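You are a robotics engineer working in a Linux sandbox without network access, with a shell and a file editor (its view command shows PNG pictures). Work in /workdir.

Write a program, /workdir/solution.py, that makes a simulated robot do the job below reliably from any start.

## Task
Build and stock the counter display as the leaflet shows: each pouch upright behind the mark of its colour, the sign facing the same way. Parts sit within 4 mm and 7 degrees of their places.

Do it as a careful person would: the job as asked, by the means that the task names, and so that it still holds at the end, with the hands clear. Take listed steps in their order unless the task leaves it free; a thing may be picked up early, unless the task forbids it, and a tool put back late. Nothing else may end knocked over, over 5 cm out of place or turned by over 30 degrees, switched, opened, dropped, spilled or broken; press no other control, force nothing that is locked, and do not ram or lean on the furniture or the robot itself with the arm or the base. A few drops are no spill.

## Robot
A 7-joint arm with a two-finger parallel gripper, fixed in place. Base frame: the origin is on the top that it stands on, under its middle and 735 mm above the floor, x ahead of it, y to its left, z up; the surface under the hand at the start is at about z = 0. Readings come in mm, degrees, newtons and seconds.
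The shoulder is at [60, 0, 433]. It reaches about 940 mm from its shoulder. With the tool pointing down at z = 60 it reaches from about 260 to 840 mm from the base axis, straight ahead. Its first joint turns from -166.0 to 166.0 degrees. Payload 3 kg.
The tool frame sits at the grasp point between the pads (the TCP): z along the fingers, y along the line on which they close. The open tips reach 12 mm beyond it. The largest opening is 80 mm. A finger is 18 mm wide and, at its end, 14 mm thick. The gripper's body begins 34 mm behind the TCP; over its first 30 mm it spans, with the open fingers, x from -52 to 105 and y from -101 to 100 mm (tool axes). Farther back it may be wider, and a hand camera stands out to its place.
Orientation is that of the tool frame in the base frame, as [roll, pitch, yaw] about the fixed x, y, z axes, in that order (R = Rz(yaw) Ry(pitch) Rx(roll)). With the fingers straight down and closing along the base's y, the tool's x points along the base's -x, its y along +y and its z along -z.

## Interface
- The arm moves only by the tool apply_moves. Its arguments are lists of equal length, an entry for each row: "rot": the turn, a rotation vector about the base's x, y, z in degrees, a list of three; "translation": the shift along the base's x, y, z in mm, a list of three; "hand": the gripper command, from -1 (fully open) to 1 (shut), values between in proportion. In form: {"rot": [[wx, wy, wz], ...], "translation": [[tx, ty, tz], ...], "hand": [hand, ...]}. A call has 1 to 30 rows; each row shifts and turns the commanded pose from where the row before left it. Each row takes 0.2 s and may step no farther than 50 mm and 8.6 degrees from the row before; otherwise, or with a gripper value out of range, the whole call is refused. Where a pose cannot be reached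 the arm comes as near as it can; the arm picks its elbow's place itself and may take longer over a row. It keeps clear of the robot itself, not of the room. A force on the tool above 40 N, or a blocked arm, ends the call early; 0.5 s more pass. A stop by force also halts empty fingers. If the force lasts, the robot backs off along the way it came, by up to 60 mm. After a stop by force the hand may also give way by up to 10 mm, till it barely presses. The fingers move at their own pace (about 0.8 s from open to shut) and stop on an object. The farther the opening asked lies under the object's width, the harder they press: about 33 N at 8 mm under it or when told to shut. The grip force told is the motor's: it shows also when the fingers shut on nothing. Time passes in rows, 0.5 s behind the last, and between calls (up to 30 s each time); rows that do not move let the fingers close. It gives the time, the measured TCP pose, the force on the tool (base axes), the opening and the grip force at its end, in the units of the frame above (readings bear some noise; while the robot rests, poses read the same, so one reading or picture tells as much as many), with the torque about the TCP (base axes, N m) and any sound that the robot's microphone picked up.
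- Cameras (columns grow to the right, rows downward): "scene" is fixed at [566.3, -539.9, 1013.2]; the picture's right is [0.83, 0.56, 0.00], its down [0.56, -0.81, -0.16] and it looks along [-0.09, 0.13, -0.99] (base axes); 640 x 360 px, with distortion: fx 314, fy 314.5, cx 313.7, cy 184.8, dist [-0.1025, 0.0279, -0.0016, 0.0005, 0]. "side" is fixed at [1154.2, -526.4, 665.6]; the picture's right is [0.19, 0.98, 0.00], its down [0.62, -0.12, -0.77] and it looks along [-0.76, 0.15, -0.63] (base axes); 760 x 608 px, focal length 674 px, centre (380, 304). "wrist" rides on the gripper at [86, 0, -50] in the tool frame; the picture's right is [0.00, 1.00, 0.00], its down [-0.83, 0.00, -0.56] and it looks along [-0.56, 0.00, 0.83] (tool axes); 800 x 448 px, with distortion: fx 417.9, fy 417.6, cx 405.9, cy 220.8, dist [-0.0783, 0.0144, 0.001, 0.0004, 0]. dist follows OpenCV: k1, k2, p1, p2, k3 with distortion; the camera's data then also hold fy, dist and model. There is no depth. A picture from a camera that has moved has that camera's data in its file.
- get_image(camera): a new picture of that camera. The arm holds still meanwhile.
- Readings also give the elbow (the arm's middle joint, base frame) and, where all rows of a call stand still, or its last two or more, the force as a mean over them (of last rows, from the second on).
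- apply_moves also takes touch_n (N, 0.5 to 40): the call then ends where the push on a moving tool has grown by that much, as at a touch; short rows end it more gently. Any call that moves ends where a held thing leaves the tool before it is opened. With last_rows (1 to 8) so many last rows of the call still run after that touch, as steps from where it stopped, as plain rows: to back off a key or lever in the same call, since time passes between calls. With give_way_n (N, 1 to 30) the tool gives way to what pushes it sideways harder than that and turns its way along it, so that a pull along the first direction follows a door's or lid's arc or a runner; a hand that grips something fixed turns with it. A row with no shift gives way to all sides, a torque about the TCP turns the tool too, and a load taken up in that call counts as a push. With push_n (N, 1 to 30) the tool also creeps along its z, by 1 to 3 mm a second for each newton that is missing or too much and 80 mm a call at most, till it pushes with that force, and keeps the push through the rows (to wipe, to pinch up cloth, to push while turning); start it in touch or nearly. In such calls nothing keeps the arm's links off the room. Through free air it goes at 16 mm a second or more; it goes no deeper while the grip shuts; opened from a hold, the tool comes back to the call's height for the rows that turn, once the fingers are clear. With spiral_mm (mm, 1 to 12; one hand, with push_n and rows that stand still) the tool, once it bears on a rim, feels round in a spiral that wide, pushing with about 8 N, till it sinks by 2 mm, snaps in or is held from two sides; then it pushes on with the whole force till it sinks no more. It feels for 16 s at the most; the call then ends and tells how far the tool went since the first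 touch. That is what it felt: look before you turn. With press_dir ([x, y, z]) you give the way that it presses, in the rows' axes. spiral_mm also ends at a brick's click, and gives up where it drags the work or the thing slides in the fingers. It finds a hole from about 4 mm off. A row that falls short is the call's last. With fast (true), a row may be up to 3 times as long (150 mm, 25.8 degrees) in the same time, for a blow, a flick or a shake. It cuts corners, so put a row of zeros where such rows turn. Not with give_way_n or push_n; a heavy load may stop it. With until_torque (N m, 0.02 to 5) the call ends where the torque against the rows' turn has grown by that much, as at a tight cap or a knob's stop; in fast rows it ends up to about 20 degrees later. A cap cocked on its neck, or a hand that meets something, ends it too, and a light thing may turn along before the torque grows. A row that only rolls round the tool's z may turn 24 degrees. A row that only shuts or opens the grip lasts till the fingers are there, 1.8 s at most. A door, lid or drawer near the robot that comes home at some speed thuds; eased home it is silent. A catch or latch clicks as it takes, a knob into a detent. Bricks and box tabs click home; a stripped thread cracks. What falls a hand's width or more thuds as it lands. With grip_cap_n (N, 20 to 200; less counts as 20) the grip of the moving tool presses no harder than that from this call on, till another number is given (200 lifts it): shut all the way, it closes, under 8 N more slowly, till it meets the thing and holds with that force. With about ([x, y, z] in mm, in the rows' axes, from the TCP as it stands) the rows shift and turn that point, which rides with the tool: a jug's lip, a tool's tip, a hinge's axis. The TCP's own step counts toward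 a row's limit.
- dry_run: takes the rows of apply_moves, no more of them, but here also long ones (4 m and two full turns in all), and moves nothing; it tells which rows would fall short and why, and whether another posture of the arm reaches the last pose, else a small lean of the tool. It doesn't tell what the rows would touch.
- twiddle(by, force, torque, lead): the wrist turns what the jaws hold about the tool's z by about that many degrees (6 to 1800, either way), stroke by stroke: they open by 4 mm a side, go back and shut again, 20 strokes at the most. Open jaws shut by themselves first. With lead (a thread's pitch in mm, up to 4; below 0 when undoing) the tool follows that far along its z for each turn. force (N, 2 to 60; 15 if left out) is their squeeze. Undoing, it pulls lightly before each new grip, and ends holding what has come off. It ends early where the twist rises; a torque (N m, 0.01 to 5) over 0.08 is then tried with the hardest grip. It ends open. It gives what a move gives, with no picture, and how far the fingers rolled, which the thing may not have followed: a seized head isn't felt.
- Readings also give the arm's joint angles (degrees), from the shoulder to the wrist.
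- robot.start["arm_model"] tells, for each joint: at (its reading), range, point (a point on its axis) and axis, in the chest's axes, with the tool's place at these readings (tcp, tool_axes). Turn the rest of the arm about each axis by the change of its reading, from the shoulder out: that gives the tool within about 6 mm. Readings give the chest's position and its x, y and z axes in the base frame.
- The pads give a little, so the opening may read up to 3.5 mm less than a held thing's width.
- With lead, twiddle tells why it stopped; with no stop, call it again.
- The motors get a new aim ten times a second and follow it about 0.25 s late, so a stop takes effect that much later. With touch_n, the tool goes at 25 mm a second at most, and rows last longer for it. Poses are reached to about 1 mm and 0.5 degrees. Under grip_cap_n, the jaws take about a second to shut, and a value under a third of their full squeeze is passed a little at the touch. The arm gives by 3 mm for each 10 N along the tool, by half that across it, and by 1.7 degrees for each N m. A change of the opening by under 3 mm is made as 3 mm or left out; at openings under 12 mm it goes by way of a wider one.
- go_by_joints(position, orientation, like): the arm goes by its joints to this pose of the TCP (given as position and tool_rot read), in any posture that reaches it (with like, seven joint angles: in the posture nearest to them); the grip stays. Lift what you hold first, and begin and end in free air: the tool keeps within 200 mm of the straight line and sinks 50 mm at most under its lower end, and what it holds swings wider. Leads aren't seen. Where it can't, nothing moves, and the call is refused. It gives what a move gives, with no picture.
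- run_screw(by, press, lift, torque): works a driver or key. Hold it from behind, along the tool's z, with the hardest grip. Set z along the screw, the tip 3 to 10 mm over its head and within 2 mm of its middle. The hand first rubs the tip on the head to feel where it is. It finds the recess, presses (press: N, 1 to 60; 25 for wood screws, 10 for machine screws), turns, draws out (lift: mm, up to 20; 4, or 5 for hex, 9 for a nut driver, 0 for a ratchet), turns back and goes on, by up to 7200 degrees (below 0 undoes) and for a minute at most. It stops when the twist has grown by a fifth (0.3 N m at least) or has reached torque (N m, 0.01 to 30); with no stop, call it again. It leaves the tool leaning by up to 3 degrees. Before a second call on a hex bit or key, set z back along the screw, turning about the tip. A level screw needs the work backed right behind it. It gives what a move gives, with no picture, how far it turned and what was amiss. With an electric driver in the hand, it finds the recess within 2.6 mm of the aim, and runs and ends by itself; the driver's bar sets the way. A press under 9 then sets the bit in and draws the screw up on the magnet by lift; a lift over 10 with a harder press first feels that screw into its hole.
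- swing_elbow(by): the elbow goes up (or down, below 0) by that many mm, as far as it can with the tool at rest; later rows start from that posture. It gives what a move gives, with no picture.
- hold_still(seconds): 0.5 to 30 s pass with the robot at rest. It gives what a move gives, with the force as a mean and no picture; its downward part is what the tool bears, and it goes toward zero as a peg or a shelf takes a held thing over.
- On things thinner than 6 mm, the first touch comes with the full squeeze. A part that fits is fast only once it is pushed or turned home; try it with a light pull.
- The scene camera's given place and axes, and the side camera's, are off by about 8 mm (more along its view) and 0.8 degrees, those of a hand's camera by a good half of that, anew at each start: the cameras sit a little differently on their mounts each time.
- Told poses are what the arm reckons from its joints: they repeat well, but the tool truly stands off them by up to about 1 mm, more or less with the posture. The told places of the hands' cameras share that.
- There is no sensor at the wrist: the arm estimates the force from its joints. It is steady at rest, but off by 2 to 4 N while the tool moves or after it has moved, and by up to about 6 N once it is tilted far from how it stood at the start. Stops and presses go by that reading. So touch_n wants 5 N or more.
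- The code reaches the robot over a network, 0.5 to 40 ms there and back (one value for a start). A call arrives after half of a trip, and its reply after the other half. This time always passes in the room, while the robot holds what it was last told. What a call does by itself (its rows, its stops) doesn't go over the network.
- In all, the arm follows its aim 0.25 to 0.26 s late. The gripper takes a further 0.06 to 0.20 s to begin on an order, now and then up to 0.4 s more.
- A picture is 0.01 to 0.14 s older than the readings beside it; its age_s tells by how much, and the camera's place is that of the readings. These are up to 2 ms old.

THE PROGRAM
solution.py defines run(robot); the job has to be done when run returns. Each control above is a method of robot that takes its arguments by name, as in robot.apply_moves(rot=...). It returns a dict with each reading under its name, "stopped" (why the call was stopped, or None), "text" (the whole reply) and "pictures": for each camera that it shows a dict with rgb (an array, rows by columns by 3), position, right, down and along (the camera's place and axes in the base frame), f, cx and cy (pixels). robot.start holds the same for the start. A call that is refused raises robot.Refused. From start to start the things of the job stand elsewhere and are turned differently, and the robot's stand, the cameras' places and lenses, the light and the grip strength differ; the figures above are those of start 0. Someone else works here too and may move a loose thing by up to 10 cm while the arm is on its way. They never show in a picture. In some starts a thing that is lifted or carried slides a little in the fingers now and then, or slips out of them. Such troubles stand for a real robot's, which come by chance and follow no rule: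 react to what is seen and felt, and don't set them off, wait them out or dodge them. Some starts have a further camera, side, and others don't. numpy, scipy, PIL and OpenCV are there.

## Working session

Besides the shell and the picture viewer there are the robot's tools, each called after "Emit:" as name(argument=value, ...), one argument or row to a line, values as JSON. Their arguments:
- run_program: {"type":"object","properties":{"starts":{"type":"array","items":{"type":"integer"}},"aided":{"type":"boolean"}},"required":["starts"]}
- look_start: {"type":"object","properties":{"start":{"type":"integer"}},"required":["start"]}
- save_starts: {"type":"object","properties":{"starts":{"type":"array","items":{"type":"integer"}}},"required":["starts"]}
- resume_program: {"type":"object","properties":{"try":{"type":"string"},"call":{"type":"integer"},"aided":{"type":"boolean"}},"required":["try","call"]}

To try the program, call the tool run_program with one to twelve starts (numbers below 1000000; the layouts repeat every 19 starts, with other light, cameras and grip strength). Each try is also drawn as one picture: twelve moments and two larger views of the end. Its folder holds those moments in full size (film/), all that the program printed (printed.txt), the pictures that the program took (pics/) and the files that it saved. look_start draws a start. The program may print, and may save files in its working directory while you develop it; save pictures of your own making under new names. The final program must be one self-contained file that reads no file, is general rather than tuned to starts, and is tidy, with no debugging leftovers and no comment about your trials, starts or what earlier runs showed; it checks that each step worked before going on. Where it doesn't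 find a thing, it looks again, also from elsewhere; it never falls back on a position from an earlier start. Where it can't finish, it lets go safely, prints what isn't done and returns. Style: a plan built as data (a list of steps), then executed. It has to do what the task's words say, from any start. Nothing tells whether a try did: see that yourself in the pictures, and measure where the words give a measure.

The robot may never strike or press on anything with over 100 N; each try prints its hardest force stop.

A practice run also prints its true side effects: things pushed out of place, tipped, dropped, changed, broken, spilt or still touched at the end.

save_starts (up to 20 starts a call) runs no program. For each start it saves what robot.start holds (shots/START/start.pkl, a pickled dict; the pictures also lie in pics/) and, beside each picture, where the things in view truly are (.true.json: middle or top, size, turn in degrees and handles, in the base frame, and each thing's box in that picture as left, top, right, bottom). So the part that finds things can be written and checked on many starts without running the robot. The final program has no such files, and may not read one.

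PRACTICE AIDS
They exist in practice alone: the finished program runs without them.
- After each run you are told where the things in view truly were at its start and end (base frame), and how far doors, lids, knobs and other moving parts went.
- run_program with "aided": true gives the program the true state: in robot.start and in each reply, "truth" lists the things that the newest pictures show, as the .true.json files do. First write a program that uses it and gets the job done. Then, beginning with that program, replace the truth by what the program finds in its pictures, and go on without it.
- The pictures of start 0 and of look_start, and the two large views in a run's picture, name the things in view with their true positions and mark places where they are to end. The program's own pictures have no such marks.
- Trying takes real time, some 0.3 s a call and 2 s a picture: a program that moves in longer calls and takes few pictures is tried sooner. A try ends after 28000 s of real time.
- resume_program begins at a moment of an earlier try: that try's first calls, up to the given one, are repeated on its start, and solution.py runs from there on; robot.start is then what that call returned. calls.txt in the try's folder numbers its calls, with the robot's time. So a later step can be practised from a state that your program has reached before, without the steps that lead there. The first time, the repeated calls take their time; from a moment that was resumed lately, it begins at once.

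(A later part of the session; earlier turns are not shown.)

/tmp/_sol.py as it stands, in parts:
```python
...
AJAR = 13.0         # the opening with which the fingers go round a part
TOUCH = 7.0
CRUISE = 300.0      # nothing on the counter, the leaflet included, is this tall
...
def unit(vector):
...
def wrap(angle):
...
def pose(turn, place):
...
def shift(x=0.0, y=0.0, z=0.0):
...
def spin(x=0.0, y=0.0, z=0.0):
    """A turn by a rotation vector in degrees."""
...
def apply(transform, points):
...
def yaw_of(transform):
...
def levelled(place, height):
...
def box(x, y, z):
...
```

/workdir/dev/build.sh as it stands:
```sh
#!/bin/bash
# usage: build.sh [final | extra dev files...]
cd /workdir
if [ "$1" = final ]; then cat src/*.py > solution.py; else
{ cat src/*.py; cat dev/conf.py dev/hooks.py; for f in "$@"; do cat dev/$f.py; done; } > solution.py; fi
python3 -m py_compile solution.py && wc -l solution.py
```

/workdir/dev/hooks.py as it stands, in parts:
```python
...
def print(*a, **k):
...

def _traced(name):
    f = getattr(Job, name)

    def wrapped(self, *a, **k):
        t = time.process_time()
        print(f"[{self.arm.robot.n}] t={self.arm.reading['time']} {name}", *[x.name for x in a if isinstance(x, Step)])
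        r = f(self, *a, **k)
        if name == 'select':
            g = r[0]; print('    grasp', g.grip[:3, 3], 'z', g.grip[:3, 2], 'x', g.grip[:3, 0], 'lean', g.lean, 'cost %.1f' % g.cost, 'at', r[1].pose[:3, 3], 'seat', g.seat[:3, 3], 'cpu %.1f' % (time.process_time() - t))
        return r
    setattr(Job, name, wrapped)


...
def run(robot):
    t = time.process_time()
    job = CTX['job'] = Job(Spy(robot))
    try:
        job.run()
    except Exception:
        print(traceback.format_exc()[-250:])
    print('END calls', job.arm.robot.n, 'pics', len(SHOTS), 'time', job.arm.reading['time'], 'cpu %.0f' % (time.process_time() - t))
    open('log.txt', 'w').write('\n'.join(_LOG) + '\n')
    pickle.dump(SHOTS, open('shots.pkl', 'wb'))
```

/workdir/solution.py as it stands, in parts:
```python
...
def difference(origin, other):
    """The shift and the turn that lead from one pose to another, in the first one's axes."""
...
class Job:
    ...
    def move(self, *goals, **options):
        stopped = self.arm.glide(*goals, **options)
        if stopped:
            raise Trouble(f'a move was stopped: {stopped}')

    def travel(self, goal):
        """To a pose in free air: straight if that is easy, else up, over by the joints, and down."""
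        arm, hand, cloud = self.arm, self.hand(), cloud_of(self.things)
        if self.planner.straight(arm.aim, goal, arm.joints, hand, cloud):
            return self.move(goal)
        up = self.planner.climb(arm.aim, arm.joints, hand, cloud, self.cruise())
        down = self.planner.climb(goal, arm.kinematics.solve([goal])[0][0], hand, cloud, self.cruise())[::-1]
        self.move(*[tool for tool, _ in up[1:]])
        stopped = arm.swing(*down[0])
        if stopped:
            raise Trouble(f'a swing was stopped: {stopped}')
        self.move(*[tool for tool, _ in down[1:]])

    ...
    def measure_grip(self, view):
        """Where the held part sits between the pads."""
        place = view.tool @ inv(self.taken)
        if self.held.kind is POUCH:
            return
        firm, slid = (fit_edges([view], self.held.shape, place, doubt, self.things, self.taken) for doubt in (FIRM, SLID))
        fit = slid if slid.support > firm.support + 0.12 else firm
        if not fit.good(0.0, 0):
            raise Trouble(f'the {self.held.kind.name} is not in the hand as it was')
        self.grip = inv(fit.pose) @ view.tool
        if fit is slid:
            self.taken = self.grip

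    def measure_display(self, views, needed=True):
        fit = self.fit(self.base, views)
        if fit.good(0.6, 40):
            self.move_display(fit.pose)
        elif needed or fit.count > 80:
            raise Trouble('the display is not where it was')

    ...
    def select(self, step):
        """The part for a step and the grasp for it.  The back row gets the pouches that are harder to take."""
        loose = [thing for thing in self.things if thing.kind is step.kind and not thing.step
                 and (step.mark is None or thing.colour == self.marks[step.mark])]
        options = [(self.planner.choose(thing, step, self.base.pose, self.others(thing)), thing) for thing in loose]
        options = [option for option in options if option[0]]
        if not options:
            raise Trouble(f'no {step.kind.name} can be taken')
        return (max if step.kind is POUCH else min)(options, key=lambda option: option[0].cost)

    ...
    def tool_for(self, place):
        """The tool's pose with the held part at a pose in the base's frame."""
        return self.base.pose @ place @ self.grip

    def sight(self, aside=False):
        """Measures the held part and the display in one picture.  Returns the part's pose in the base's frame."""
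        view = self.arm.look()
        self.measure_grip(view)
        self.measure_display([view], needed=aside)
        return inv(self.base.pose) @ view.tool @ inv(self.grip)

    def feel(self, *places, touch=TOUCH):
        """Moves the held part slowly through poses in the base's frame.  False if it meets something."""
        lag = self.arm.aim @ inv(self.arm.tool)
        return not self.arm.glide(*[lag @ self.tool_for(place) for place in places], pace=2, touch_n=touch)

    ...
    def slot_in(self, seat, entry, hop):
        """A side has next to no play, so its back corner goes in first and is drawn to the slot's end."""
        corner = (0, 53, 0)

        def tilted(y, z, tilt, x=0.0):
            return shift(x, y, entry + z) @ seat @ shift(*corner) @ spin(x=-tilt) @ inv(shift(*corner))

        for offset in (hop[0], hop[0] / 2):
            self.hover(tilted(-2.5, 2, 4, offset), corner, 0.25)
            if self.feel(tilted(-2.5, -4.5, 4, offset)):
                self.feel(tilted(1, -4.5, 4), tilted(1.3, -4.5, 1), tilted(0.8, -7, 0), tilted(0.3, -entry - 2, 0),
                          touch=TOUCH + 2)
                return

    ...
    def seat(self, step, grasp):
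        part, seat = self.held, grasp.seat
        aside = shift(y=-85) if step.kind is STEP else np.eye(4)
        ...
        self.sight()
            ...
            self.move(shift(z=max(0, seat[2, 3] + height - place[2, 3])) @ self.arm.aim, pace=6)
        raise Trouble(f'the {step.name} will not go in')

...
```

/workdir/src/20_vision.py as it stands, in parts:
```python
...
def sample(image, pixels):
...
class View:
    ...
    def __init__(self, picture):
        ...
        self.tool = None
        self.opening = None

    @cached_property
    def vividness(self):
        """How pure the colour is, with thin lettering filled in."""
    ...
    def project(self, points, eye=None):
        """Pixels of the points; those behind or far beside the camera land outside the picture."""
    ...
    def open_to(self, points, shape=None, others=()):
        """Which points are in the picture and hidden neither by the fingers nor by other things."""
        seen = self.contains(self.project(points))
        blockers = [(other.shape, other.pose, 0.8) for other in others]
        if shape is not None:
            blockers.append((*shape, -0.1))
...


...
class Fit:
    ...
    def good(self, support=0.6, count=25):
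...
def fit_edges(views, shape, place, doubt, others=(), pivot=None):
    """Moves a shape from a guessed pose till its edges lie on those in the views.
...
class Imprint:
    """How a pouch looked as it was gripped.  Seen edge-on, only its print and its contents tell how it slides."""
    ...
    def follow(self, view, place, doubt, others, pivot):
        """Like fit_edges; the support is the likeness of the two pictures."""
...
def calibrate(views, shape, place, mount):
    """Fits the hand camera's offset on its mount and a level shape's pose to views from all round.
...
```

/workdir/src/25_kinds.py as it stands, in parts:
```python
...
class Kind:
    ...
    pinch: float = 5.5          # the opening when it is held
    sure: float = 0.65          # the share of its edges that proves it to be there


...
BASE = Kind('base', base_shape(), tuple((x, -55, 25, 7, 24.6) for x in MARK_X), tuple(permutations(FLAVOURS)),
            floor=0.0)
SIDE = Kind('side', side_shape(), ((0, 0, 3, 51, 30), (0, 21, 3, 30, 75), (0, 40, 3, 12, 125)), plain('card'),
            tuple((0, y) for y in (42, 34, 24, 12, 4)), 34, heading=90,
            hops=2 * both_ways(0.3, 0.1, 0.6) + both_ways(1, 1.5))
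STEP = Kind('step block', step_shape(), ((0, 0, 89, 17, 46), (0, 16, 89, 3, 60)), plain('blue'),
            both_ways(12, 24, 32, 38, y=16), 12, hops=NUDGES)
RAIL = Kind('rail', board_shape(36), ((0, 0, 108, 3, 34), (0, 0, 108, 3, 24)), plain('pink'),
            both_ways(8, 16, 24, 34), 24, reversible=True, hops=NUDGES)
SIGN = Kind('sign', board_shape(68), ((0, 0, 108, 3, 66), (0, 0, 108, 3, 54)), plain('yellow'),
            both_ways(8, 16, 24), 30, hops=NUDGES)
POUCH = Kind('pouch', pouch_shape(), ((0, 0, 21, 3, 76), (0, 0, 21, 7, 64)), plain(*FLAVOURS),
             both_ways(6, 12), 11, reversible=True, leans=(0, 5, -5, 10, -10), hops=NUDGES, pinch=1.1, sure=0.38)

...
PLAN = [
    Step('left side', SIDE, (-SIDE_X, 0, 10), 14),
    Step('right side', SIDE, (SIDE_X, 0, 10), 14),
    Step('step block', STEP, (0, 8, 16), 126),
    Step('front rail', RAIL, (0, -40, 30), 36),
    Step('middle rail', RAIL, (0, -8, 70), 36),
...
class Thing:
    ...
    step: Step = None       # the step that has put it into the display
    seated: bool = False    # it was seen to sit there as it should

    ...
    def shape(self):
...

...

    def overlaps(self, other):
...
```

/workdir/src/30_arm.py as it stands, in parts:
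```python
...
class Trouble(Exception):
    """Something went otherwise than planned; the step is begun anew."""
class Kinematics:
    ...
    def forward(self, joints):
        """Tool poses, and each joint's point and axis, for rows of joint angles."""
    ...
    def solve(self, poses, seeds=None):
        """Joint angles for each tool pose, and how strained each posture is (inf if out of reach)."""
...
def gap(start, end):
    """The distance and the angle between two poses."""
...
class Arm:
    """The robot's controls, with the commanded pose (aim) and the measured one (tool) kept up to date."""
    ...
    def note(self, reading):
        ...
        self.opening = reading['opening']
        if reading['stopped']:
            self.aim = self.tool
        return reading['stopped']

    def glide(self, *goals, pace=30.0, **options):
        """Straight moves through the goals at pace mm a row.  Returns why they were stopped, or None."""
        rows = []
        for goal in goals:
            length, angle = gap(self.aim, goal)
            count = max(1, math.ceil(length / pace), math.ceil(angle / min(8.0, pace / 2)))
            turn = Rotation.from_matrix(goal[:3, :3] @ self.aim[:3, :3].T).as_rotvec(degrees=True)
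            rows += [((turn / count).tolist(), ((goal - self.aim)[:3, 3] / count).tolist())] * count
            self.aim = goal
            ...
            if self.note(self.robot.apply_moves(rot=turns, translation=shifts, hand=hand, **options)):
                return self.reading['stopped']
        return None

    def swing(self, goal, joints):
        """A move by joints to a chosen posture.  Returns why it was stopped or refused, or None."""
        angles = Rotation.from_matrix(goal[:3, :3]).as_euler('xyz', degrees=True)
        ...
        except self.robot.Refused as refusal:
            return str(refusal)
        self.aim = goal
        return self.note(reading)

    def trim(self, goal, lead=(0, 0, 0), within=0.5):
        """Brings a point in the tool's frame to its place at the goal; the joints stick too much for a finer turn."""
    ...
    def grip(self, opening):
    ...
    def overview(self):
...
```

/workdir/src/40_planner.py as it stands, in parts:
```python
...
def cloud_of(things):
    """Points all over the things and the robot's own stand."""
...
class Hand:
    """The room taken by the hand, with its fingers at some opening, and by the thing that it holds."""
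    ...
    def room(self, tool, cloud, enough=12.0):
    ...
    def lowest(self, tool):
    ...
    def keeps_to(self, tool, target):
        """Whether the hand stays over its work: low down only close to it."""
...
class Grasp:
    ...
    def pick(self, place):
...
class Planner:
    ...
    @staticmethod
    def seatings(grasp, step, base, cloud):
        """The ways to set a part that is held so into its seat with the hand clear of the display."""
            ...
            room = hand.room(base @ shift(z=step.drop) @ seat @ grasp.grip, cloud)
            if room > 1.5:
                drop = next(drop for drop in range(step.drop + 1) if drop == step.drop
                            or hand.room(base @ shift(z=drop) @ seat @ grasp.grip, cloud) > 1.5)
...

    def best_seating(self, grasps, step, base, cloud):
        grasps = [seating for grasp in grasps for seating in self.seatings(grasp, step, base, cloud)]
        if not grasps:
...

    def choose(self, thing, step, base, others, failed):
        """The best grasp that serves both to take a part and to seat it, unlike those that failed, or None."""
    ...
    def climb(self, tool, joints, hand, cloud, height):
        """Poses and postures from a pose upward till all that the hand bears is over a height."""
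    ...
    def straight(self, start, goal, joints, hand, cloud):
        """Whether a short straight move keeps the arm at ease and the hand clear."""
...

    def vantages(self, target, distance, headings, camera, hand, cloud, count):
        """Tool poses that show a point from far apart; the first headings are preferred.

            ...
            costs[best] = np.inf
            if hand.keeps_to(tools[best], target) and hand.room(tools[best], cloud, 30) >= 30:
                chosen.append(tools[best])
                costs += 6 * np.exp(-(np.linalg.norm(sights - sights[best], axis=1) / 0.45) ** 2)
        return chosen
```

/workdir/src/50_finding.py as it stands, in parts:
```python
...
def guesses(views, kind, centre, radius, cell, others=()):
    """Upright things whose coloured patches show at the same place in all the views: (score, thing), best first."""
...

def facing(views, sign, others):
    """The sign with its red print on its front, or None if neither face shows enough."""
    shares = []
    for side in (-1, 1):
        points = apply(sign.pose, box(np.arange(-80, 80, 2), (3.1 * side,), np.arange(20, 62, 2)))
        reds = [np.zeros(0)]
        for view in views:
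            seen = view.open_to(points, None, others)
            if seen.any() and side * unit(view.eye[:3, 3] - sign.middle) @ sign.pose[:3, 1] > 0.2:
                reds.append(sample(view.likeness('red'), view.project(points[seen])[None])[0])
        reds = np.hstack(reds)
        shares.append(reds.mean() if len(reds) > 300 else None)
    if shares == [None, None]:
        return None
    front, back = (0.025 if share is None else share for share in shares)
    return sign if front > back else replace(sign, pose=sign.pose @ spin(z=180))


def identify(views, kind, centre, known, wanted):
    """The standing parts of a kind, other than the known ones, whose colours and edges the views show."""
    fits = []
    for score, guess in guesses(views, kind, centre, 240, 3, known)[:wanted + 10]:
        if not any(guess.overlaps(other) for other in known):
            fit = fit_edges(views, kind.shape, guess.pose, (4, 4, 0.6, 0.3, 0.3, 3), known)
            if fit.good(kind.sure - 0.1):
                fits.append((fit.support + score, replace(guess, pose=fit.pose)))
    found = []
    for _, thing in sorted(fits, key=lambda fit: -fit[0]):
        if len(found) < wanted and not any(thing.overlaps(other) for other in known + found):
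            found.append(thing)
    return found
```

```bash
cd /workdir; python3 - <<'E'
import re
def sub(path, old, new, count=1):
    s=open(path).read(); assert old in s, (path, old); open(path,'w').write(s.replace(old,new,count))
# views know the carried part
sub('src/20_vision.py', "        self.opening = None\n\n    @cached_property", "        self.opening = None\n        self.carried = []\n\n    @cached_property")
sub('src/20_vision.py', "for other in others]\n        if shape", "for other in (*others, *self.carried)]\n        if shape")
sub('src/20_vision.py', "hidden neither by the fingers nor by other things", "hidden neither by the hand and its load nor by other things")
# arm: falling short
sub('src/30_arm.py', """        if reading['stopped']:
            self.aim = self.tool
        return reading['stopped']
""", """        if reading['stopped']:
            self.aim = self.tool
        return reading['stopped']

    def arrival(self):
        \"\"\"None if the tool has come to its aim.\"\"\"
        length, angle = gap(self.aim, self.tool)
        if length < 6 and angle < 4:
            return None
        self.aim = self.tool
        return 'the arm fell short'
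""")
sub('src/30_arm.py', """                return self.reading['stopped']
        return None
""", """                return self.reading['stopped']
        return self.arrival()
""")
sub('src/30_arm.py', """    def swing(self, goal, joints):
        \"\"\"A move by joints to a chosen posture.  Returns why it was stopped or refused, or None.\"\"\"""",
"""    def swing(self, goal, joints, splits=2):
        \"\"\"A move by joints to a chosen posture, in parts if need be.  Returns why it was stopped, or None.\"\"\"""")
sub('src/30_arm.py', """            return str(refusal)
        self.aim = goal
        return self.note(reading)
""", """            halfway = (self.joints + joints) / 2
            via = self.kinematics.forward(halfway[None])[0][0]
            via[2, 3] = max(via[2, 3], min(self.aim[2, 3], goal[2, 3]))
            if not splits:
                return str(refusal)
            return self.swing(via, halfway, splits - 1) or self.swing(goal, joints, splits - 1)
        self.aim = goal
        return self.note(reading) or self.arrival()
""")
# planner
sub('src/40_planner.py', "def seatings(grasp, step, base, cloud):", "def seatings(grasp, step, base, cloud, least):")
sub('src/40_planner.py', "            if room > 1.5:\n", "            if room > least:\n")
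sub('src/40_planner.py', "def best_seating(self, grasps, step, base, cloud):", "def best_seating(self, grasps, step, base, cloud, least=1.5):")
sub('src/40_planner.py', "self.seatings(grasp, step, base, cloud)]", "self.seatings(grasp, step, base, cloud, least)]")
sub('src/40_planner.py', "def vantages(self, target, distance, headings, camera, hand, cloud, count):", "def vantages(self, target, distance, headings, camera, hand, cloud, count, over):")
sub('src/40_planner.py', "Tool poses that show a point from far apart; the first headings are preferred.", "Tool poses over a height that show a point from far apart; the first headings are preferred.")
sub('src/40_planner.py', """            if hand.keeps_to(tools[best], target) and hand.room(tools[best], cloud, 30) >= 30:
                chosen.append(tools[best])
""", """            tool = tools[best]
            if hand.lowest(tool) > over and hand.keeps_to(tool, target) and hand.room(tool, cloud, 30) >= 30:
                chosen.append(tool)
""")
s=open('src/50_finding.py').read()
a=s.index('def facing'); b=s.index('def identify')
s=s[:a]+'''def facing(views, sign, others):
    """The sign's pose with its print on its front, or None if neither face shows enough."""
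    votes = []
    for view in views:
        slant = unit(view.eye[:3, 3] - sign.middle) @ sign.pose[:3, 1]
        points = apply(sign.pose, box(np.arange(-90, 90, 1.5), (math.copysign(3, slant),), np.arange(38, 60, 1.5)))
        points = points[view.open_to(points, None, others)]
        if abs(slant) > 0.18 and len(points) > 1000:
            red, green, _ = sample(view.smooth, view.project(points)[None])[0].clip(0).T + 8
            printed = np.ptp(np.percentile(np.log(green / red), (10, 90))) > 0.12
            votes.append(-slant if printed else slant)
    return sign.pose @ spin(z=0 if sum(votes) > 0 else 180) if votes else None


def identify(views, kind, centre, known, wanted):
    """The standing parts of a kind, other than the known ones, whose colours and edges the views show."""
    fits = []
    for score, guess in guesses(views, kind, centre, 270, 3, known)[:wanted + 12]:
        if not any(guess.overlaps(other) for other in known):
            fit = fit_edges(views, kind.shape, guess.pose, (4, 4, 0.6, 0.3, 0.3, 3), known)
            if fit.good(kind.sure - 0.1):
                fits.append((fit.support + score, replace(guess, pose=fit.pose)))
    found = []
    for _, thing in sorted(fits, key=lambda fit: -fit[0]):
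        if len(found) < wanted and not any(thing.overlaps(other) for other in known + found):
            found.append(thing)
    return found


def next_lead(hints, visited):
    """The place most worth a look, from hints (worth, place) and the places looked at already."""
    worth, places = (np.array(column, float) for column in zip(*hints))
    for place in visited:
        worth *= 1 - 0.8 * np.exp(-(np.linalg.norm((places - place)[:, :2], axis=1) / 150) ** 2)
    near = np.linalg.norm(places - places[worth.argmax()], axis=1) < 200
    return np.average(places[near], axis=0, weights=worth[near] ** 3)


def ring(centre, radius):
    return [centre + apply(spin(z=angle), (radius, 0, 0)) for angle in range(0, 360, 60)]
'''
open('src/50_finding.py','w').write(s)
sub('src/25_kinds.py', "sure: float = 0.65 ", "sure: float = 0.68 ")
sub('src/25_kinds.py', "sure=0.38", "sure=0.36")
E
cat > src/60_job.py <<'E'


# ---------------------------------------------------------------- getting about and looking

ALL_ROUND = np.arange(0, 360, 30)
ASKANCE = np.array([50, -50, 70, -70, 30, -30, 90, -90])
# Doubts for edge fits: shifts along and turns about the x, y and z of a part or, for a held one, of the tool.
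STILL = (1.5, 1.5, 0.6, 0.3, 0.3, 0.7)
ACROSS = (0.3, 1.2, 0.4, 0.3, 0.3, 0.7)
SEATED = (1.5, 1.5, 1.5, 1.5, 1, 1)
ROUGH = (7, 7, 10, 1.2, 1.2, 3)
FIRM = (0.6, 0.8, 0.6, 0.5, 0.4, 0.4)
SLID = (3, 0.8, 6, 0.6, 4, 0.5)
HANGING = (1, 0.6, 5, 0.8, 1.2, 0.6)


def heading_of(tool):
    return yaw_of(tool @ spin(z=90)) - 90


class Workplace:
    """What is known to stand about and to be in the hand, and the moves and looks that rest on that."""

    def __init__(self, robot):
        self.arm = Arm(robot)
        self.planner = Planner(self.arm.kinematics)
        self.things = []        # the base and all known parts but the held one
        self.base = None
        self.held = None
        self.grip = None        # the tool in the frame of the held part, as last seen
        self.taken = None       # the same, as it was taken or after it last slid
        self.imprint = None

    def others(self, thing):
        return [other for other in self.things if other is not thing]

    def built(self):
        return [thing for thing in self.things if thing.step]

    def hand(self):
        return Hand(self.arm.asked_opening if self.held is None else 6, self.held, self.grip)

    def move(self, *goals, **options):
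        stopped = self.arm.glide(*goals, **options)
        if stopped:
            raise Trouble(f'a move was stopped: {stopped}')

    def rise(self):
        path = self.planner.climb(self.arm.aim, self.arm.joints, self.hand(), cloud_of(self.things), CRUISE)
        self.move(*[tool for tool, _ in path[1:]])

    def travel(self, goal):
        """To a pose in free air: straight if that is easy, else up, over by the joints, and down."""
        arm, hand, cloud = self.arm, self.hand(), cloud_of(self.things)
        if self.planner.straight(arm.aim, goal, arm.joints, hand, cloud):
            return self.move(goal)
        joints, strain = arm.kinematics.solve([goal])
        if np.isinf(strain[0]):
            raise Trouble('a pose is out of reach')
        down = self.planner.climb(goal, joints[0], hand, cloud, CRUISE)[::-1]
        self.rise()
        stopped = arm.swing(*down[0])
        if stopped:
            raise Trouble(f'a swing was stopped: {stopped}')
        self.move(*[tool for tool, _ in down[1:]])

    def look(self):
        view = self.arm.look()
        if self.held:
            self.measure_grip(view)
            view.carried = [replace(self.held, pose=view.tool @ inv(self.grip))]
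        return view

    def look_at(self, target, distance, headings=ALL_ROUND, count=1, over=0):
        camera = self.arm.told_mount @ spin(x=7, y=22 if self.held else 0)
        tools = self.planner.vantages(target, distance, headings, camera, self.hand(), cloud_of(self.things),
                                      count, over)
        bearing = self.arm.kinematics.bearing(target)
        views = []
        for tool in sorted(tools, key=lambda tool: wrap(bearing - heading_of(tool) + 45)):
            self.travel(tool)
            views.append(self.look())
        return views

    def fit(self, thing, views, doubt=STILL):
        """Fits a thing that stands on the counter; the doubt's x runs along it."""
        pivot = shift(*thing.shape.middle) @ spin(z=thing.kind.heading)
        place = thing.pose if thing.step else levelled(thing.pose, thing.kind.floor)
        return fit_edges(views, thing.shape, place, doubt, self.others(thing), pivot)

    def holds(self):
        return 0.4 * self.held.kind.pinch < self.arm.opening < self.held.kind.pinch + 2.5

    def measure_grip(self, view):
        """Where the held part sits between the pads."""
        part, place = self.held, view.tool @ inv(self.taken)
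        if not self.holds():
            raise Trouble(f'the {part.kind.name} has left the hand')
        if part.kind is POUCH:
            fit = self.imprint.follow(view, place, np.array(HANGING), self.things, self.taken)
            slid = gap(place, fit.pose)[0] > 3
        else:
            firm, loose = (fit_edges([view], part.shape, place, doubt, self.things, self.taken) for doubt in (FIRM, SLID))
            slid = loose.support > firm.support + 0.12
            fit = loose if slid else firm
        if not fit.good(part.kind.sure - 0.08, 15):
            raise Trouble(f'the {part.kind.name} is not in the hand as it was')
        self.grip = inv(fit.pose) @ view.tool
        if slid:
            self.taken = self.grip

    def measure_display(self, views):
        """Corrects the display's pose; where little of the base shows, the parts in it must show where they were."""
        fit = self.fit(self.base, views)
        if fit.good(0.65):
            return self.move_display(fit.pose)
        fits = [fit] + [self.fit(part, views) for part in self.built() if part.kind is not POUCH]
        if sum(fit.count * (0.55 - fit.support) for fit in fits) > 8:
            raise Trouble('the display is not where it was')

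    def move_display(self, place):
        change = place @ inv(self.base.pose)
        for thing in [self.base] + self.built():
            thing.pose = change @ thing.pose


class Scout(Workplace):
    """Finds the base and the loose parts."""

    calibrated = False

    def overview_hints(self, kinds):
        view = self.arm.overview()
        gaze = apply(view.eye, (0, 0, -view.eye[2, 3] / view.eye[2, 2]))
        found = [guess for kind in kinds for guess in guesses([view], kind, gaze, 510, 5)[:6]]
        return [(score, thing.middle) for score, thing in found] + [(0.1, place) for place in ring(gaze, 200)]

    def find_display(self):
        visited = []
        for _ in range(5):
            headings = ALL_ROUND
            if self.base and not visited:
                lead = self.base.middle
                headings = yaw_of(self.base.pose) + 90 + np.array([0, 25, -25, 50, -50, 75, -75])
            else:
                lead = next_lead(self.overview_hints([BASE]), visited)
            visited.append(lead)
            views = self.look_at(lead, 440, np.roll(headings, 4 * len(visited) - 4), over=CRUISE - 15)
            if views and self.spot_display(views, lead) and self.pin_display():
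                return
        raise Trouble('the base is not to be found')

    def spot_display(self, views, centre):
        kind = replace(BASE, colourings=(self.base.colours,)) if self.built() else BASE
        fits = []
        for _, guess in guesses(views, kind, centre, 240, 4)[:4]:
            parts = [replace(part, pose=guess.pose @ inv(self.base.pose) @ part.pose) for part in self.built()]
            fits.append((fit_edges(views, BASE.shape, guess.pose, ROUGH, parts), guess))
        fit, guess = max(fits, key=lambda fit: fit[0].support, default=(Fit(None), None))
        if not fit.good(0.6, 60):
            return False
        if self.base is None:
            self.base = guess
            self.things.append(guess)
        self.base.colours = guess.colours
        self.move_display(fit.pose)
        return True

    def pin_display(self):
        """Measures the base closely.  The first time, it also shows how the hand camera sits on its mount."""
        arm = self.arm
        if self.calibrated:
            fit = self.fit(self.base, self.look_at(self.base.middle, 350, count=2, over=190), (3, 3, 0.6, 0.3, 0.3, 1))
            if fit.good():
                self.move_display(fit.pose)
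            return fit.good()
        views = self.look_at(self.base.middle, 310, count=6, over=190)
        mount, place, quality = calibrate(views, BASE.shape, self.base.pose, arm.mount)
        if len(views) > 2 and quality > 0.8:
            arm.mount, self.base.pose, self.calibrated = mount, place, True
        return self.calibrated

    def missing(self):
        """How many parts of each kind are not known."""
        known = [thing.kind for thing in self.things + [self.held] if thing]
        counts = {kind: sum(step.kind is kind for step in PLAN) - known.count(kind) for kind in PARTS}
        return {kind: count for kind, count in counts.items() if count > 0}

    def find_parts(self, former):
        visited = []
        while self.missing() and len(visited) < 7:
            hints = [(1.0, thing.middle) for thing in former if thing.kind in self.missing()]
            if len(visited) > 1 or not hints:
                hints += self.overview_hints(kind for kind in self.missing() if kind is not SIDE)
                hints += [(0.35, thing.middle) for thing in self.others(self.base) if not thing.step]
                hints += [(0.2, place) for place in ring(self.base.middle, 280)]
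            lead = next_lead([hint for hint in hints if math.dist(hint[1], self.base.middle) < 480], visited)
            views = self.look_at(lead, 420, ALL_ROUND + 15 * len(visited), count=3, over=CRUISE - 15)
            visited.append(lead)
            if views:
                self.spot_parts(views, lead)

    def spot_parts(self, views, centre):
        first = len(self.things)
        for kind, count in self.missing().items():
            self.things += identify(views, kind, centre, self.things, count)
        for part in self.things[first:]:
            fit = self.fit(part, views)
            part.pose = fit.pose
            place = facing(views, part, self.others(part)) if part.kind is SIGN else fit.pose
            if fit.good(part.kind.sure, 50) and place is not None:
                part.pose = place
            else:
                self.things.remove(part)

    def survey(self):
        self.rise()
        former = [thing for thing in self.others(self.base) if not thing.step]
        self.things = [thing for thing in self.things if thing not in former]
        try:
            self.find_display()
        except Trouble:
            self.things += former
            raise
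        self.find_parts(former)


# ---------------------------------------------------------------- the job

class Job(Scout):
    def select(self, step, failed):
        """The part for a step and the grasp for it.  The back row gets the pouches that are harder to take."""
        parts = [part for part in self.things if part.step is step] or [
            part for part in self.things if part.kind is step.kind and not part.step
            and (step.mark is None or part.colours[0] == self.base.colours[step.mark])]
        options = [(part, self.planner.choose(part, step, self.base.pose, self.others(part), failed)) for part in parts]
        options = [option for option in options if option[1]]
        if not options:
            raise Trouble(f'no {step.kind.name} can be taken' if parts else f'no {step.kind.name} is to be found')
        return (max if step.kind is POUCH and not failed else min)(options, key=lambda option: option[1].cost)

    def locate(self, part, views, doubt):
        fit = self.fit(part, views, doubt)
        if not fit.good(part.kind.sure - 0.12, 10):
            raise Trouble(f'the {part.kind.name} is not where it was')
        part.pose = fit.pose

    def take(self, part, grasp):
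        arm, depth = self.arm, part.kind.depth
        if abs(arm.asked_opening - AJAR) > 1:
            arm.grip(AJAR)
        heading = heading_of(grasp.pick(part.pose))
        self.locate(part, self.look_at(part.middle, 150 + part.shape.radius, heading + ASKANCE), STILL)
        self.travel(shift(z=depth + 18) @ grasp.pick(part.pose))
        self.locate(part, [self.look()], ACROSS)
        goal = grasp.pick(part.pose)
        self.move(shift(z=depth + 4) @ goal)
        self.move(goal, pace=4, touch_n=TOUCH)
        arm.trim(goal)
        if part.kind is POUCH:
            self.imprint = Imprint(self.look(), part.shape, part.pose, self.others(part))
        arm.grip(0)
        self.things.remove(part)
        self.held, self.grip, self.taken = part, grasp.grip, grasp.grip
        part.step, part.seated = None, False
        if not self.holds():
            raise Trouble(f'the fingers did not get the {part.kind.name}')
        self.move(shift(z=22) @ arm.aim, pace=5)
        self.look()

    def tool_for(self, place):
        """The tool's pose with the held part at a pose in the base's frame."""
        return self.base.pose @ place @ self.grip

    def sight(self):
        """Measures the held part and the display in one picture.  Returns the part's pose in the base's frame."""
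        view = self.look()
        self.measure_display([view])
        return inv(self.base.pose) @ view.tool @ inv(self.grip)

    def feel(self, *places, touch=TOUCH):
        """Moves the held part slowly through poses in the base's frame.  False if it meets something."""
        lag = self.arm.aim @ inv(self.arm.tool)
        return not self.arm.glide(*[lag @ self.tool_for(place) for place in places], pace=2, touch_n=touch)

    def hover(self, place, lead, within):
        self.move(self.tool_for(place), pace=6)
        self.arm.trim(self.tool_for(place), apply(inv(self.grip), lead), within)

    def slot_in(self, seat, entry, hop):
        """A side has next to no play, so its back corner goes in first and is drawn to the slot's end."""
        corner = (0, 53, 0)

        def tilted(y, z, tilt, x=0.0):
            return shift(x, y, entry + z) @ seat @ shift(*corner) @ spin(x=-tilt) @ inv(shift(*corner))

        for offset in (hop[0], hop[0] / 2):
            self.hover(tilted(-2.5, 2, 4, offset), corner, 0.25)
            if self.feel(tilted(-2.5, -4.5, 4, offset)):
                self.feel(tilted(1, -4.5, 4), tilted(1.3, -4.5, 1), tilted(0.8, -7, 0), tilted(0.3, -entry - 2, 0),
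                          touch=TOUCH + 2)
                return

    def set_in(self, step, seat, height, hop):
        self.hover(shift(*hop, height) @ seat, (0, 0, 0), 0.5)
        end = shift(*np.clip(hop, -1, 1), 0.3 if step.kind is POUCH else -1.5) @ seat
        self.feel(*([shift(*hop, height - 10) @ seat] if height > 14 else []), end)

    def seat(self, step):
        part = self.held
        grasp = self.planner.best_seating([Grasp(self.grip)], step, self.base.pose, cloud_of(self.things), least=0.3)
        if grasp is None:
            self.put_back()
            raise Trouble(f'the {part.kind.name} cannot be seated as it is held')
        seat = grasp.seat
        aside = shift(y=-85) if step.kind is STEP else np.eye(4)
        self.travel(self.tool_for(aside @ shift(z=205 - step.seat[2]) @ seat))
        self.sight()
        self.move(self.tool_for(aside @ shift(z=step.entry + 16) @ seat))
        self.move(self.tool_for(aside @ shift(z=step.entry + 6) @ seat), pace=4, touch_n=TOUCH)
        self.sight()
        height = step.entry + 4
        for hop in step.kind.hops:
            if step.kind is SIDE:
                self.slot_in(seat, step.entry, hop)
            else:
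                self.set_in(step, seat, height, hop)
            place = self.sight()
            short = np.abs(apply(place, part.shape.corners) - apply(seat, part.shape.corners))[:, 2].max()
            if short < 4:
                part.pose, part.step = self.base.pose @ place, step
                return
            height = step.entry + 3 if step.kind is SIDE else short + 4
            self.move(shift(z=max(0, seat[2, 3] + height - place[2, 3])) @ self.arm.aim, pace=6)
        raise Trouble(f'the {step.name} will not go in')

    def release(self):
        part, self.held = self.held, None
        self.things.append(part)
        self.arm.grip(AJAR)
        self.move(shift(z=part.kind.depth + 12) @ self.arm.aim, pace=10)
        return part

    def put_back(self):
        """Stands the held part where it was taken from."""
        goal = self.held.pose @ self.grip
        self.travel(shift(z=30) @ goal)
        self.arm.trim(shift(z=30) @ goal)
        self.arm.glide(shift(z=-31) @ self.arm.aim, pace=2, touch_n=TOUCH)
        self.release()

    def judge(self, part, views, doubt=SEATED):
        """Measures a part in the display.  Returns whether the views show it."""
        turn = 180 * round(yaw_of(inv(self.base.pose) @ part.pose) / 180)
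        goal = self.base.pose @ shift(*part.step.seat) @ spin(z=turn)
        fit = fit_edges(views, part.shape, goal, doubt, self.others(part))
        if not fit.good(part.kind.sure - 0.1, 15):
            return False
        middle = shift(*part.shape.middle)
        length, angle = gap(goal @ middle, fit.pose @ middle)
        part.pose, part.seated = fit.pose, length < 3.3 and angle < 5.5
        return True

    def inspect(self, part):
        """Checks that a part sits as it should, with a second, fuller look if it seems not to."""
        part.seated = False
        heading = heading_of(self.arm.aim)
        for count, doubt in ((1, SEATED), (3, 2.5 * np.array(SEATED))):
            views = self.look_at(part.middle, 270, heading + ASKANCE if count == 1 else ALL_ROUND, count)
            self.measure_display(views)
            seen = self.judge(part, views, doubt)
            if part.seated:
                return
        if not seen:
            self.things.remove(part)
        raise Trouble(f'the {part.step.name} does not sit as it should')

    def review(self):
        views = self.look_at(apply(self.base.pose, (0, 0, 80)), 330, count=3)
        self.measure_display(views)
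        for part in self.built():
            if not (self.judge(part, views) and part.seated):
                self.inspect(part)
        self.rise()

    def undone(self):
        return [step for step in PLAN if not any(part.step is step and part.seated for part in self.things)]

    def perform(self, step, failed):
        placed = [part for part in self.things if part.step is step]
        if placed and not part_checked:
            pass
        if self.held is None:
            part, grasp = self.select(step, failed)
            failed.append(grasp.grip)
            self.take(part, grasp)
        self.seat(step)
        self.inspect(self.release())
E
```

```text
(no output)
```

```bash
cd /workdir; python3 - <<'E'
def sub(path, old, new, count=1):
    s=open(path).read(); assert old in s, (path, old); open(path,'w').write(s.replace(old,new,count))
p='src/60_job.py'
s=open(p).read()
a=s.index('    def inspect(self, part):')
s=s[:a]+'''    def inspect(self, part):
        """Checks that a part sits as it should, with a second, fuller look if it seems not to."""
        headings = heading_of(self.arm.aim) + ASKANCE
        for count, doubt in ((1, SEATED), (3, 2.5 * np.array(SEATED))):
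            views = self.look_at(part.middle, 270, headings if count == 1 else ALL_ROUND, count)
            self.measure_display(views)
            self.judge(part, views, doubt)
            if part.seated:
                return
        if part.seated is None:
            self.things.remove(part)
        raise Trouble(f'the {part.step.name} does not sit as it should')

    def perform(self, step, failed):
        part = next((part for part in self.built() if part.step is step), None)
        if part is None or part.seated is False:
            if self.held is None:
                part, grasp = self.select(step, failed)
                self.take(part, grasp, failed)
            self.seat(step)
            part = self.release()
        self.inspect(part)

    def review(self):
        views = self.look_at(apply(self.base.pose, (0, 0, 80)), 330, count=3)
        self.measure_display(views)
        for part in self.built():
            self.judge(part, views, SEATED)
            part.seated = part.seated or None

    def free_hand(self, keep):
        """Opens a hand that has lost its part, and puts back a part that is not to be kept."""
        if self.held and not self.holds():
            self.held = None
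            self.arm.grip(AJAR)
        if self.held and not keep:
            self.put_back()

    def attempt(self, action, *arguments):
        """Tries an action till it works; after each setback all is looked over anew.  Returns whether it worked."""
        troubled = None
        for count in range(6):
            try:
                if count or self.base is None:
                    keep, troubled = self.held is not troubled, self.held
                    self.free_hand(keep)
                    self.survey()
                action(*arguments)
                return True
            except (Trouble, self.arm.robot.Refused) as trouble:
                print(f'Setback: {trouble}')
                self.arm.aim = self.arm.tool
        return False

    def undone(self):
        return [step for step in PLAN if not any(part.step is step and part.seated for part in self.things)]

    def work_through(self, steps):
        return all(self.attempt(self.perform, step, []) for step in steps)

    def run(self):
        if self.work_through(PLAN) and self.attempt(self.review):
            self.work_through(self.undone())
        try:
            self.free_hand(keep=False)
            self.rise()
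        except Trouble as trouble:
            print(f'Setback: {trouble}')
        print('Not done: ' + ', '.join(step.name for step in self.undone()) if self.undone() else 'The display is done.')


def run(robot):
    Job(robot).run()
'''
open(p,'w').write(s)
sub(p,'''    def judge(self, part, views, doubt=SEATED):
        """Measures a part in the display.  Returns whether the views show it."""
''','''    def judge(self, part, views, doubt):
        """Measures a part in the display."""
''')
sub(p,'''        if not fit.good(part.kind.sure - 0.1, 15):
            return False
        middle = shift(*part.shape.middle)
        length, angle = gap(goal @ middle, fit.pose @ middle)
        part.pose, part.seated = fit.pose, length < 3.3 and angle < 5.5
        return True
''','''        part.seated = None
        if fit.good(part.kind.sure - 0.1, 15):
            middle = shift(*part.shape.middle)
            length, angle = gap(goal @ middle, fit.pose @ middle)
            part.pose, part.seated = fit.pose, bool(length < 3.3 and angle < 5.5)
''')
sub(p,"            self.put_back()\n            raise Trouble(f'the {part.kind.name} cannot be seated","            raise Trouble(f'the {part.kind.name} cannot be seated")
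sub(p,"def take(self, part, grasp):","def take(self, part, grasp, failed):")
sub(p,"        goal = grasp.pick(part.pose)\n        self.move(shift(z=depth + 4)","        goal = grasp.pick(part.pose)\n        failed.append(grasp.grip)\n        self.move(shift(z=depth + 4)")
sub(p,"part.step, part.seated = None, False","part.step = part.seated = None")
sub('src/25_kinds.py',"seated: bool = False    # it was seen to sit there as it should","seated: bool = None     # whether it sits there as it should; None till that is seen")
sub('src/25_kinds.py',"pinch=1.1, sure=0.36)\n","pinch=1.1, sure=0.36)\nPARTS = (SIGN, RAIL, SIDE, POUCH, STEP)\n")
h='dev/hooks.py'
sub(h,"g = r[0]; print('    grasp'","g = r[1]; print('    grasp'")
sub(h,"'at', r[1].pose[:3, 3]","'at', r[0].pose[:3, 3]")
sub(h,"def _traced(name):",'''_follow0 = Imprint.follow


def _follow(self, view, place, doubt, others, pivot):
    f = _follow0(self, view, place, doubt, others, pivot)
    print(f"    follow v{view.number} d={difference(place, f.pose)} s={f.support:.2f} n={f.count:.0f}")
    return f


Imprint.follow = _follow
_lead0, _cal0 = next_lead, calibrate


def next_lead(hints, visited):
    r = _lead0(hints, visited)
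    print('    lead', r, 'of', [(round(float(w), 2), *np.round(p[:2]).astype(int).tolist()) for w, p in sorted(hints, key=lambda h: -h[0])[:5]])
    return r


def calibrate(*a):
    r = _cal0(*a)
    print('    mount', difference(np.eye(4), r[0]), 'quality %.2f' % r[2], 'views', len(a[0]), 'base', difference(np.eye(4), r[1]))
    return r


def _traced(name):''')
sub(h,"        if name == 'select':","""        if name in ('spot_parts', 'survey'):
            print('    missing', {k.name: n for k, n in self.missing().items()}, 'cpu %.1f' % (time.process_time() - t))
        if name == 'select':""")
sub(h,"    print('END calls'","""    if job.base:
        print('   base', np.round(job.base.pose[:2, 3], 1), '%.1f' % yaw_of(job.base.pose), 'marks', job.base.colours)
    print('END calls'""")
E
cat > dev/conf.py <<'E'

VERBOSE = False
LOGFITS = ('fit', 'measure_grip', 'judge', 'spot_display')
TRACED = ('survey', 'spot_parts', 'select', 'take', 'seat', 'release', 'inspect', 'put_back', 'review')
SPEAK = ('run', 'attempt')
E
rm dev/aided.py; dev/build.sh; python3 -m pyflakes solution.py 2>/dev/null | head
```

```text
1639 solution.py
```

Emit:
run_program(
  starts=[7,8],
  aided=true,
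)

```text
start 7: the program ran to its end; ended at 540 s after 271 calls; force stops 0; side effects: none; picture: runs/014_start7/film.png
truly, at the start (base frame, mm): display base middle [432.0, -337.0, 12.0], turned -110.0 degrees; display side middle [69.0, -267.0, 90.0], turned 7.0 degrees; display side middle [158.0, -255.0, 90.0], turned 7.0 degrees; blue step block middle [716.0, -491.0, 37.0], turned 1.0 degrees; pink rail middle [146.0, -472.0, 24.0], turned 7.0 degrees; pink rail middle [141.0, -432.0, 24.0], turned 7.0 degrees; pink rail middle [136.0, -393.0, 24.0], turned 7.0 degrees; yellow sign board middle [131.0, -353.0, 40.0], turned 7.0 degrees; chilli pouch middle [635.0, -430.0, 52.0], turned 1.0 degrees; lime pouch middle [715.0, -428.0, 52.0], turned 1.0 degrees; cheese pouch middle [795.0, -427.0, 52.0], turned 1.0 degrees; cheese pouch middle [633.0, -350.0, 52.0], turned 1.0 degrees; chilli pouch middle [713.0, -348.0, 52.0], turned 1.0 degrees; lime pouch middle [793.0, -347.0, 52.0], turned 1.0 degrees; counter display leaflet middle [444.0, -53.0, 133.0], turned 2.0 degrees; pouch tray middle [714.0, -383.0, 13.0], turned 1.0 degrees
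truly, at the end (base frame, mm): display base middle [432.0, -337.0, 12.0], turned -110.0 degrees; display side middle [399.0, -426.0, 94.0], turned -110.0 degrees; display side middle [464.0, -247.0, 94.0], turned -110.0 degrees; blue step block middle [752.0, -485.0, 39.0], turned 3.0 degrees; pink rail middle [146.0, -472.0, 24.0], turned 7.0 degrees; pink rail middle [141.0, -432.0, 24.0], turned 7.0 degrees; pink rail middle [136.0, -393.0, 24.0], turned 7.0 degrees; yellow sign board middle [131.0, -353.0, 40.0], turned 7.0 degrees; chilli pouch middle [635.0, -431.0, 52.0], turned 1.0 degrees; lime pouch middle [715.0, -429.0, 52.0], turned 1.0 degrees; cheese pouch middle [794.0, -427.0, 52.0], turned 2.0 degrees; cheese pouch middle [633.0, -350.0, 52.0], turned 1.0 degrees; chilli pouch middle [713.0, -348.0, 52.0], turned 1.0 degrees; lime pouch middle [793.0, -347.0, 52.0], turned 1.0 degrees; display parts tray middle [130.0, -348.0, 13.0], turned 7.0 degrees
    held display side v20 off [-2.3   1.87  0.62] tilt 0 o=5.6
    held display side v21 off [-2.2   1.36 -0.24] tilt 1 o=5.6
    held display side v27 off [-2.52  0.69 -0.54] tilt 1 o=5.6
    held blue step block v32 off [ 2.07  1.97 -0.87] tilt 1 o=5.6
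    held blue step block v33 off [-0.62  1.06 -3.83] tilt 3 o=5.6
    held blue step block v34 off [ 2.09  1.42 -0.93] tilt 0 o=5.6
Setback: the step block is not in the hand as it was
Setback: the step block is not in the hand as it was
Setback: a move was stopped: stopped in row 3: the held thing left the tool; the commanded pose is now the measured one
Setback: no step block can be taken
Setback: no step block can be taken
Setback: no step block can be taken
Not done: step block, front rail, middle rail, back rail, back left pouch, back middle pouch, back right pouch, front left pouch, front middle pouch, front right pouch, sign
   base [ 430.4 -338.1] -110.4 marks ('green', 'yellow', 'red')
END calls 271 pics 64 time 539.9 cpu 156

start 8: the program ran to its end; ended at 1540 s after 818 calls; force stops 0; side effects: none; picture: runs/014_start8/film.png
truly, at the start (base frame, mm): display base middle [435.0, -295.0, 12.0], turned 0.0 degrees; display side middle [111.0, -221.0, 90.0], turned -1.0 degrees; display side middle [201.0, -222.0, 90.0], turned -1.0 degrees; blue step block middle [703.0, -400.0, 37.0], turned -2.0 degrees; pink rail middle [158.0, -434.0, 24.0], turned -1.0 degrees; pink rail middle [158.0, -394.0, 24.0], turned -1.0 degrees; pink rail middle [159.0, -354.0, 24.0], turned -1.0 degrees; yellow sign board middle [159.0, -314.0, 40.0], turned -1.0 degrees; chilli pouch middle [625.0, -334.0, 52.0], turned -2.0 degrees; lime pouch middle [705.0, -337.0, 52.0], turned -2.0 degrees; cheese pouch middle [785.0, -339.0, 52.0], turned -2.0 degrees; cheese pouch middle [628.0, -254.0, 52.0], turned -2.0 degrees; chilli pouch middle [708.0, -257.0, 52.0], turned -2.0 degrees; lime pouch middle [800.0, -259.0, 52.0], turned -1.0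 degrees; counter display leaflet middle [454.0, 12.0, 133.0], turned 13.0 degrees; pouch tray middle [706.0, -292.0, 13.0], turned -2.0 degrees
truly, at the end (base frame, mm): display base middle [435.0, -294.0, 12.0], turned 0.0 degrees; display side middle [530.0, -293.0, 94.0], turned 0.0 degrees; display side middle [340.0, -294.0, 94.0], turned 0.0 degrees; blue step block middle [434.0, -286.0, 47.0], turned 0.0 degrees; pink rail middle [480.0, -434.0, 8.0], turned 7.0 degrees; pink rail middle [436.0, -334.0, 48.0], turned 0.0 degrees; pink rail middle [436.0, -301.0, 88.0], turned 0.0 degrees; yellow sign board middle [159.0, -315.0, 40.0], turned -1.0 degrees; chilli pouch middle [625.0, -334.0, 52.0], turned -2.0 degrees; lime pouch middle [705.0, -337.0, 52.0], turned -2.0 degrees; cheese pouch middle [785.0, -339.0, 52.0], turned -2.0 degrees; cheese pouch middle [628.0, -254.0, 52.0], turned -2.0 degrees; chilli pouch middle [708.0, -257.0, 52.0], turned -2.0 degrees; lime pouch middle [800.0, -259.0, 52.0], turned -1.0 degrees; display parts tray middle [159.0, -310.0, 13.0], turned -1.0 degrees
    held blue step block v37 off [ 1.2   1.57 -3.88] tilt 4 o=5.5
    held pink rail v43 off [-41.59   0.41   0.58] tilt 0 o=5.5
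    held pink rail v44 off [-41.89   1.63  -0.54] tilt 0 o=5.5
    held pink rail v45 off [-41.01   1.45   0.27] tilt 0 o=5.5
    held pink rail v46 off [-41.7    1.1    5.08] tilt 8 o=5.5
    held pink rail v47 off [-41.08   1.45  -0.97] tilt 1 o=5.5
Setback: the rail is not in the hand as it was
Setback: a swing was stopped: the held thing left the tool; the commanded pose is now the measured one
Setback: no rail is to be found
Setback: no rail is to be found
Setback: no rail is to be found
Setback: no rail is to be found
Setback: no rail is to be found
Setback: no rail is to be found
Not done: back rail, back left pouch, back middle pouch, back right pouch, front left pouch, front middle pouch, front right pouch, sign
   base [ 435.9 -295.1] 0.4 marks ('green', 'yellow', 'red')
END calls 818 pics 241 time 1540.2 cpu 369
```

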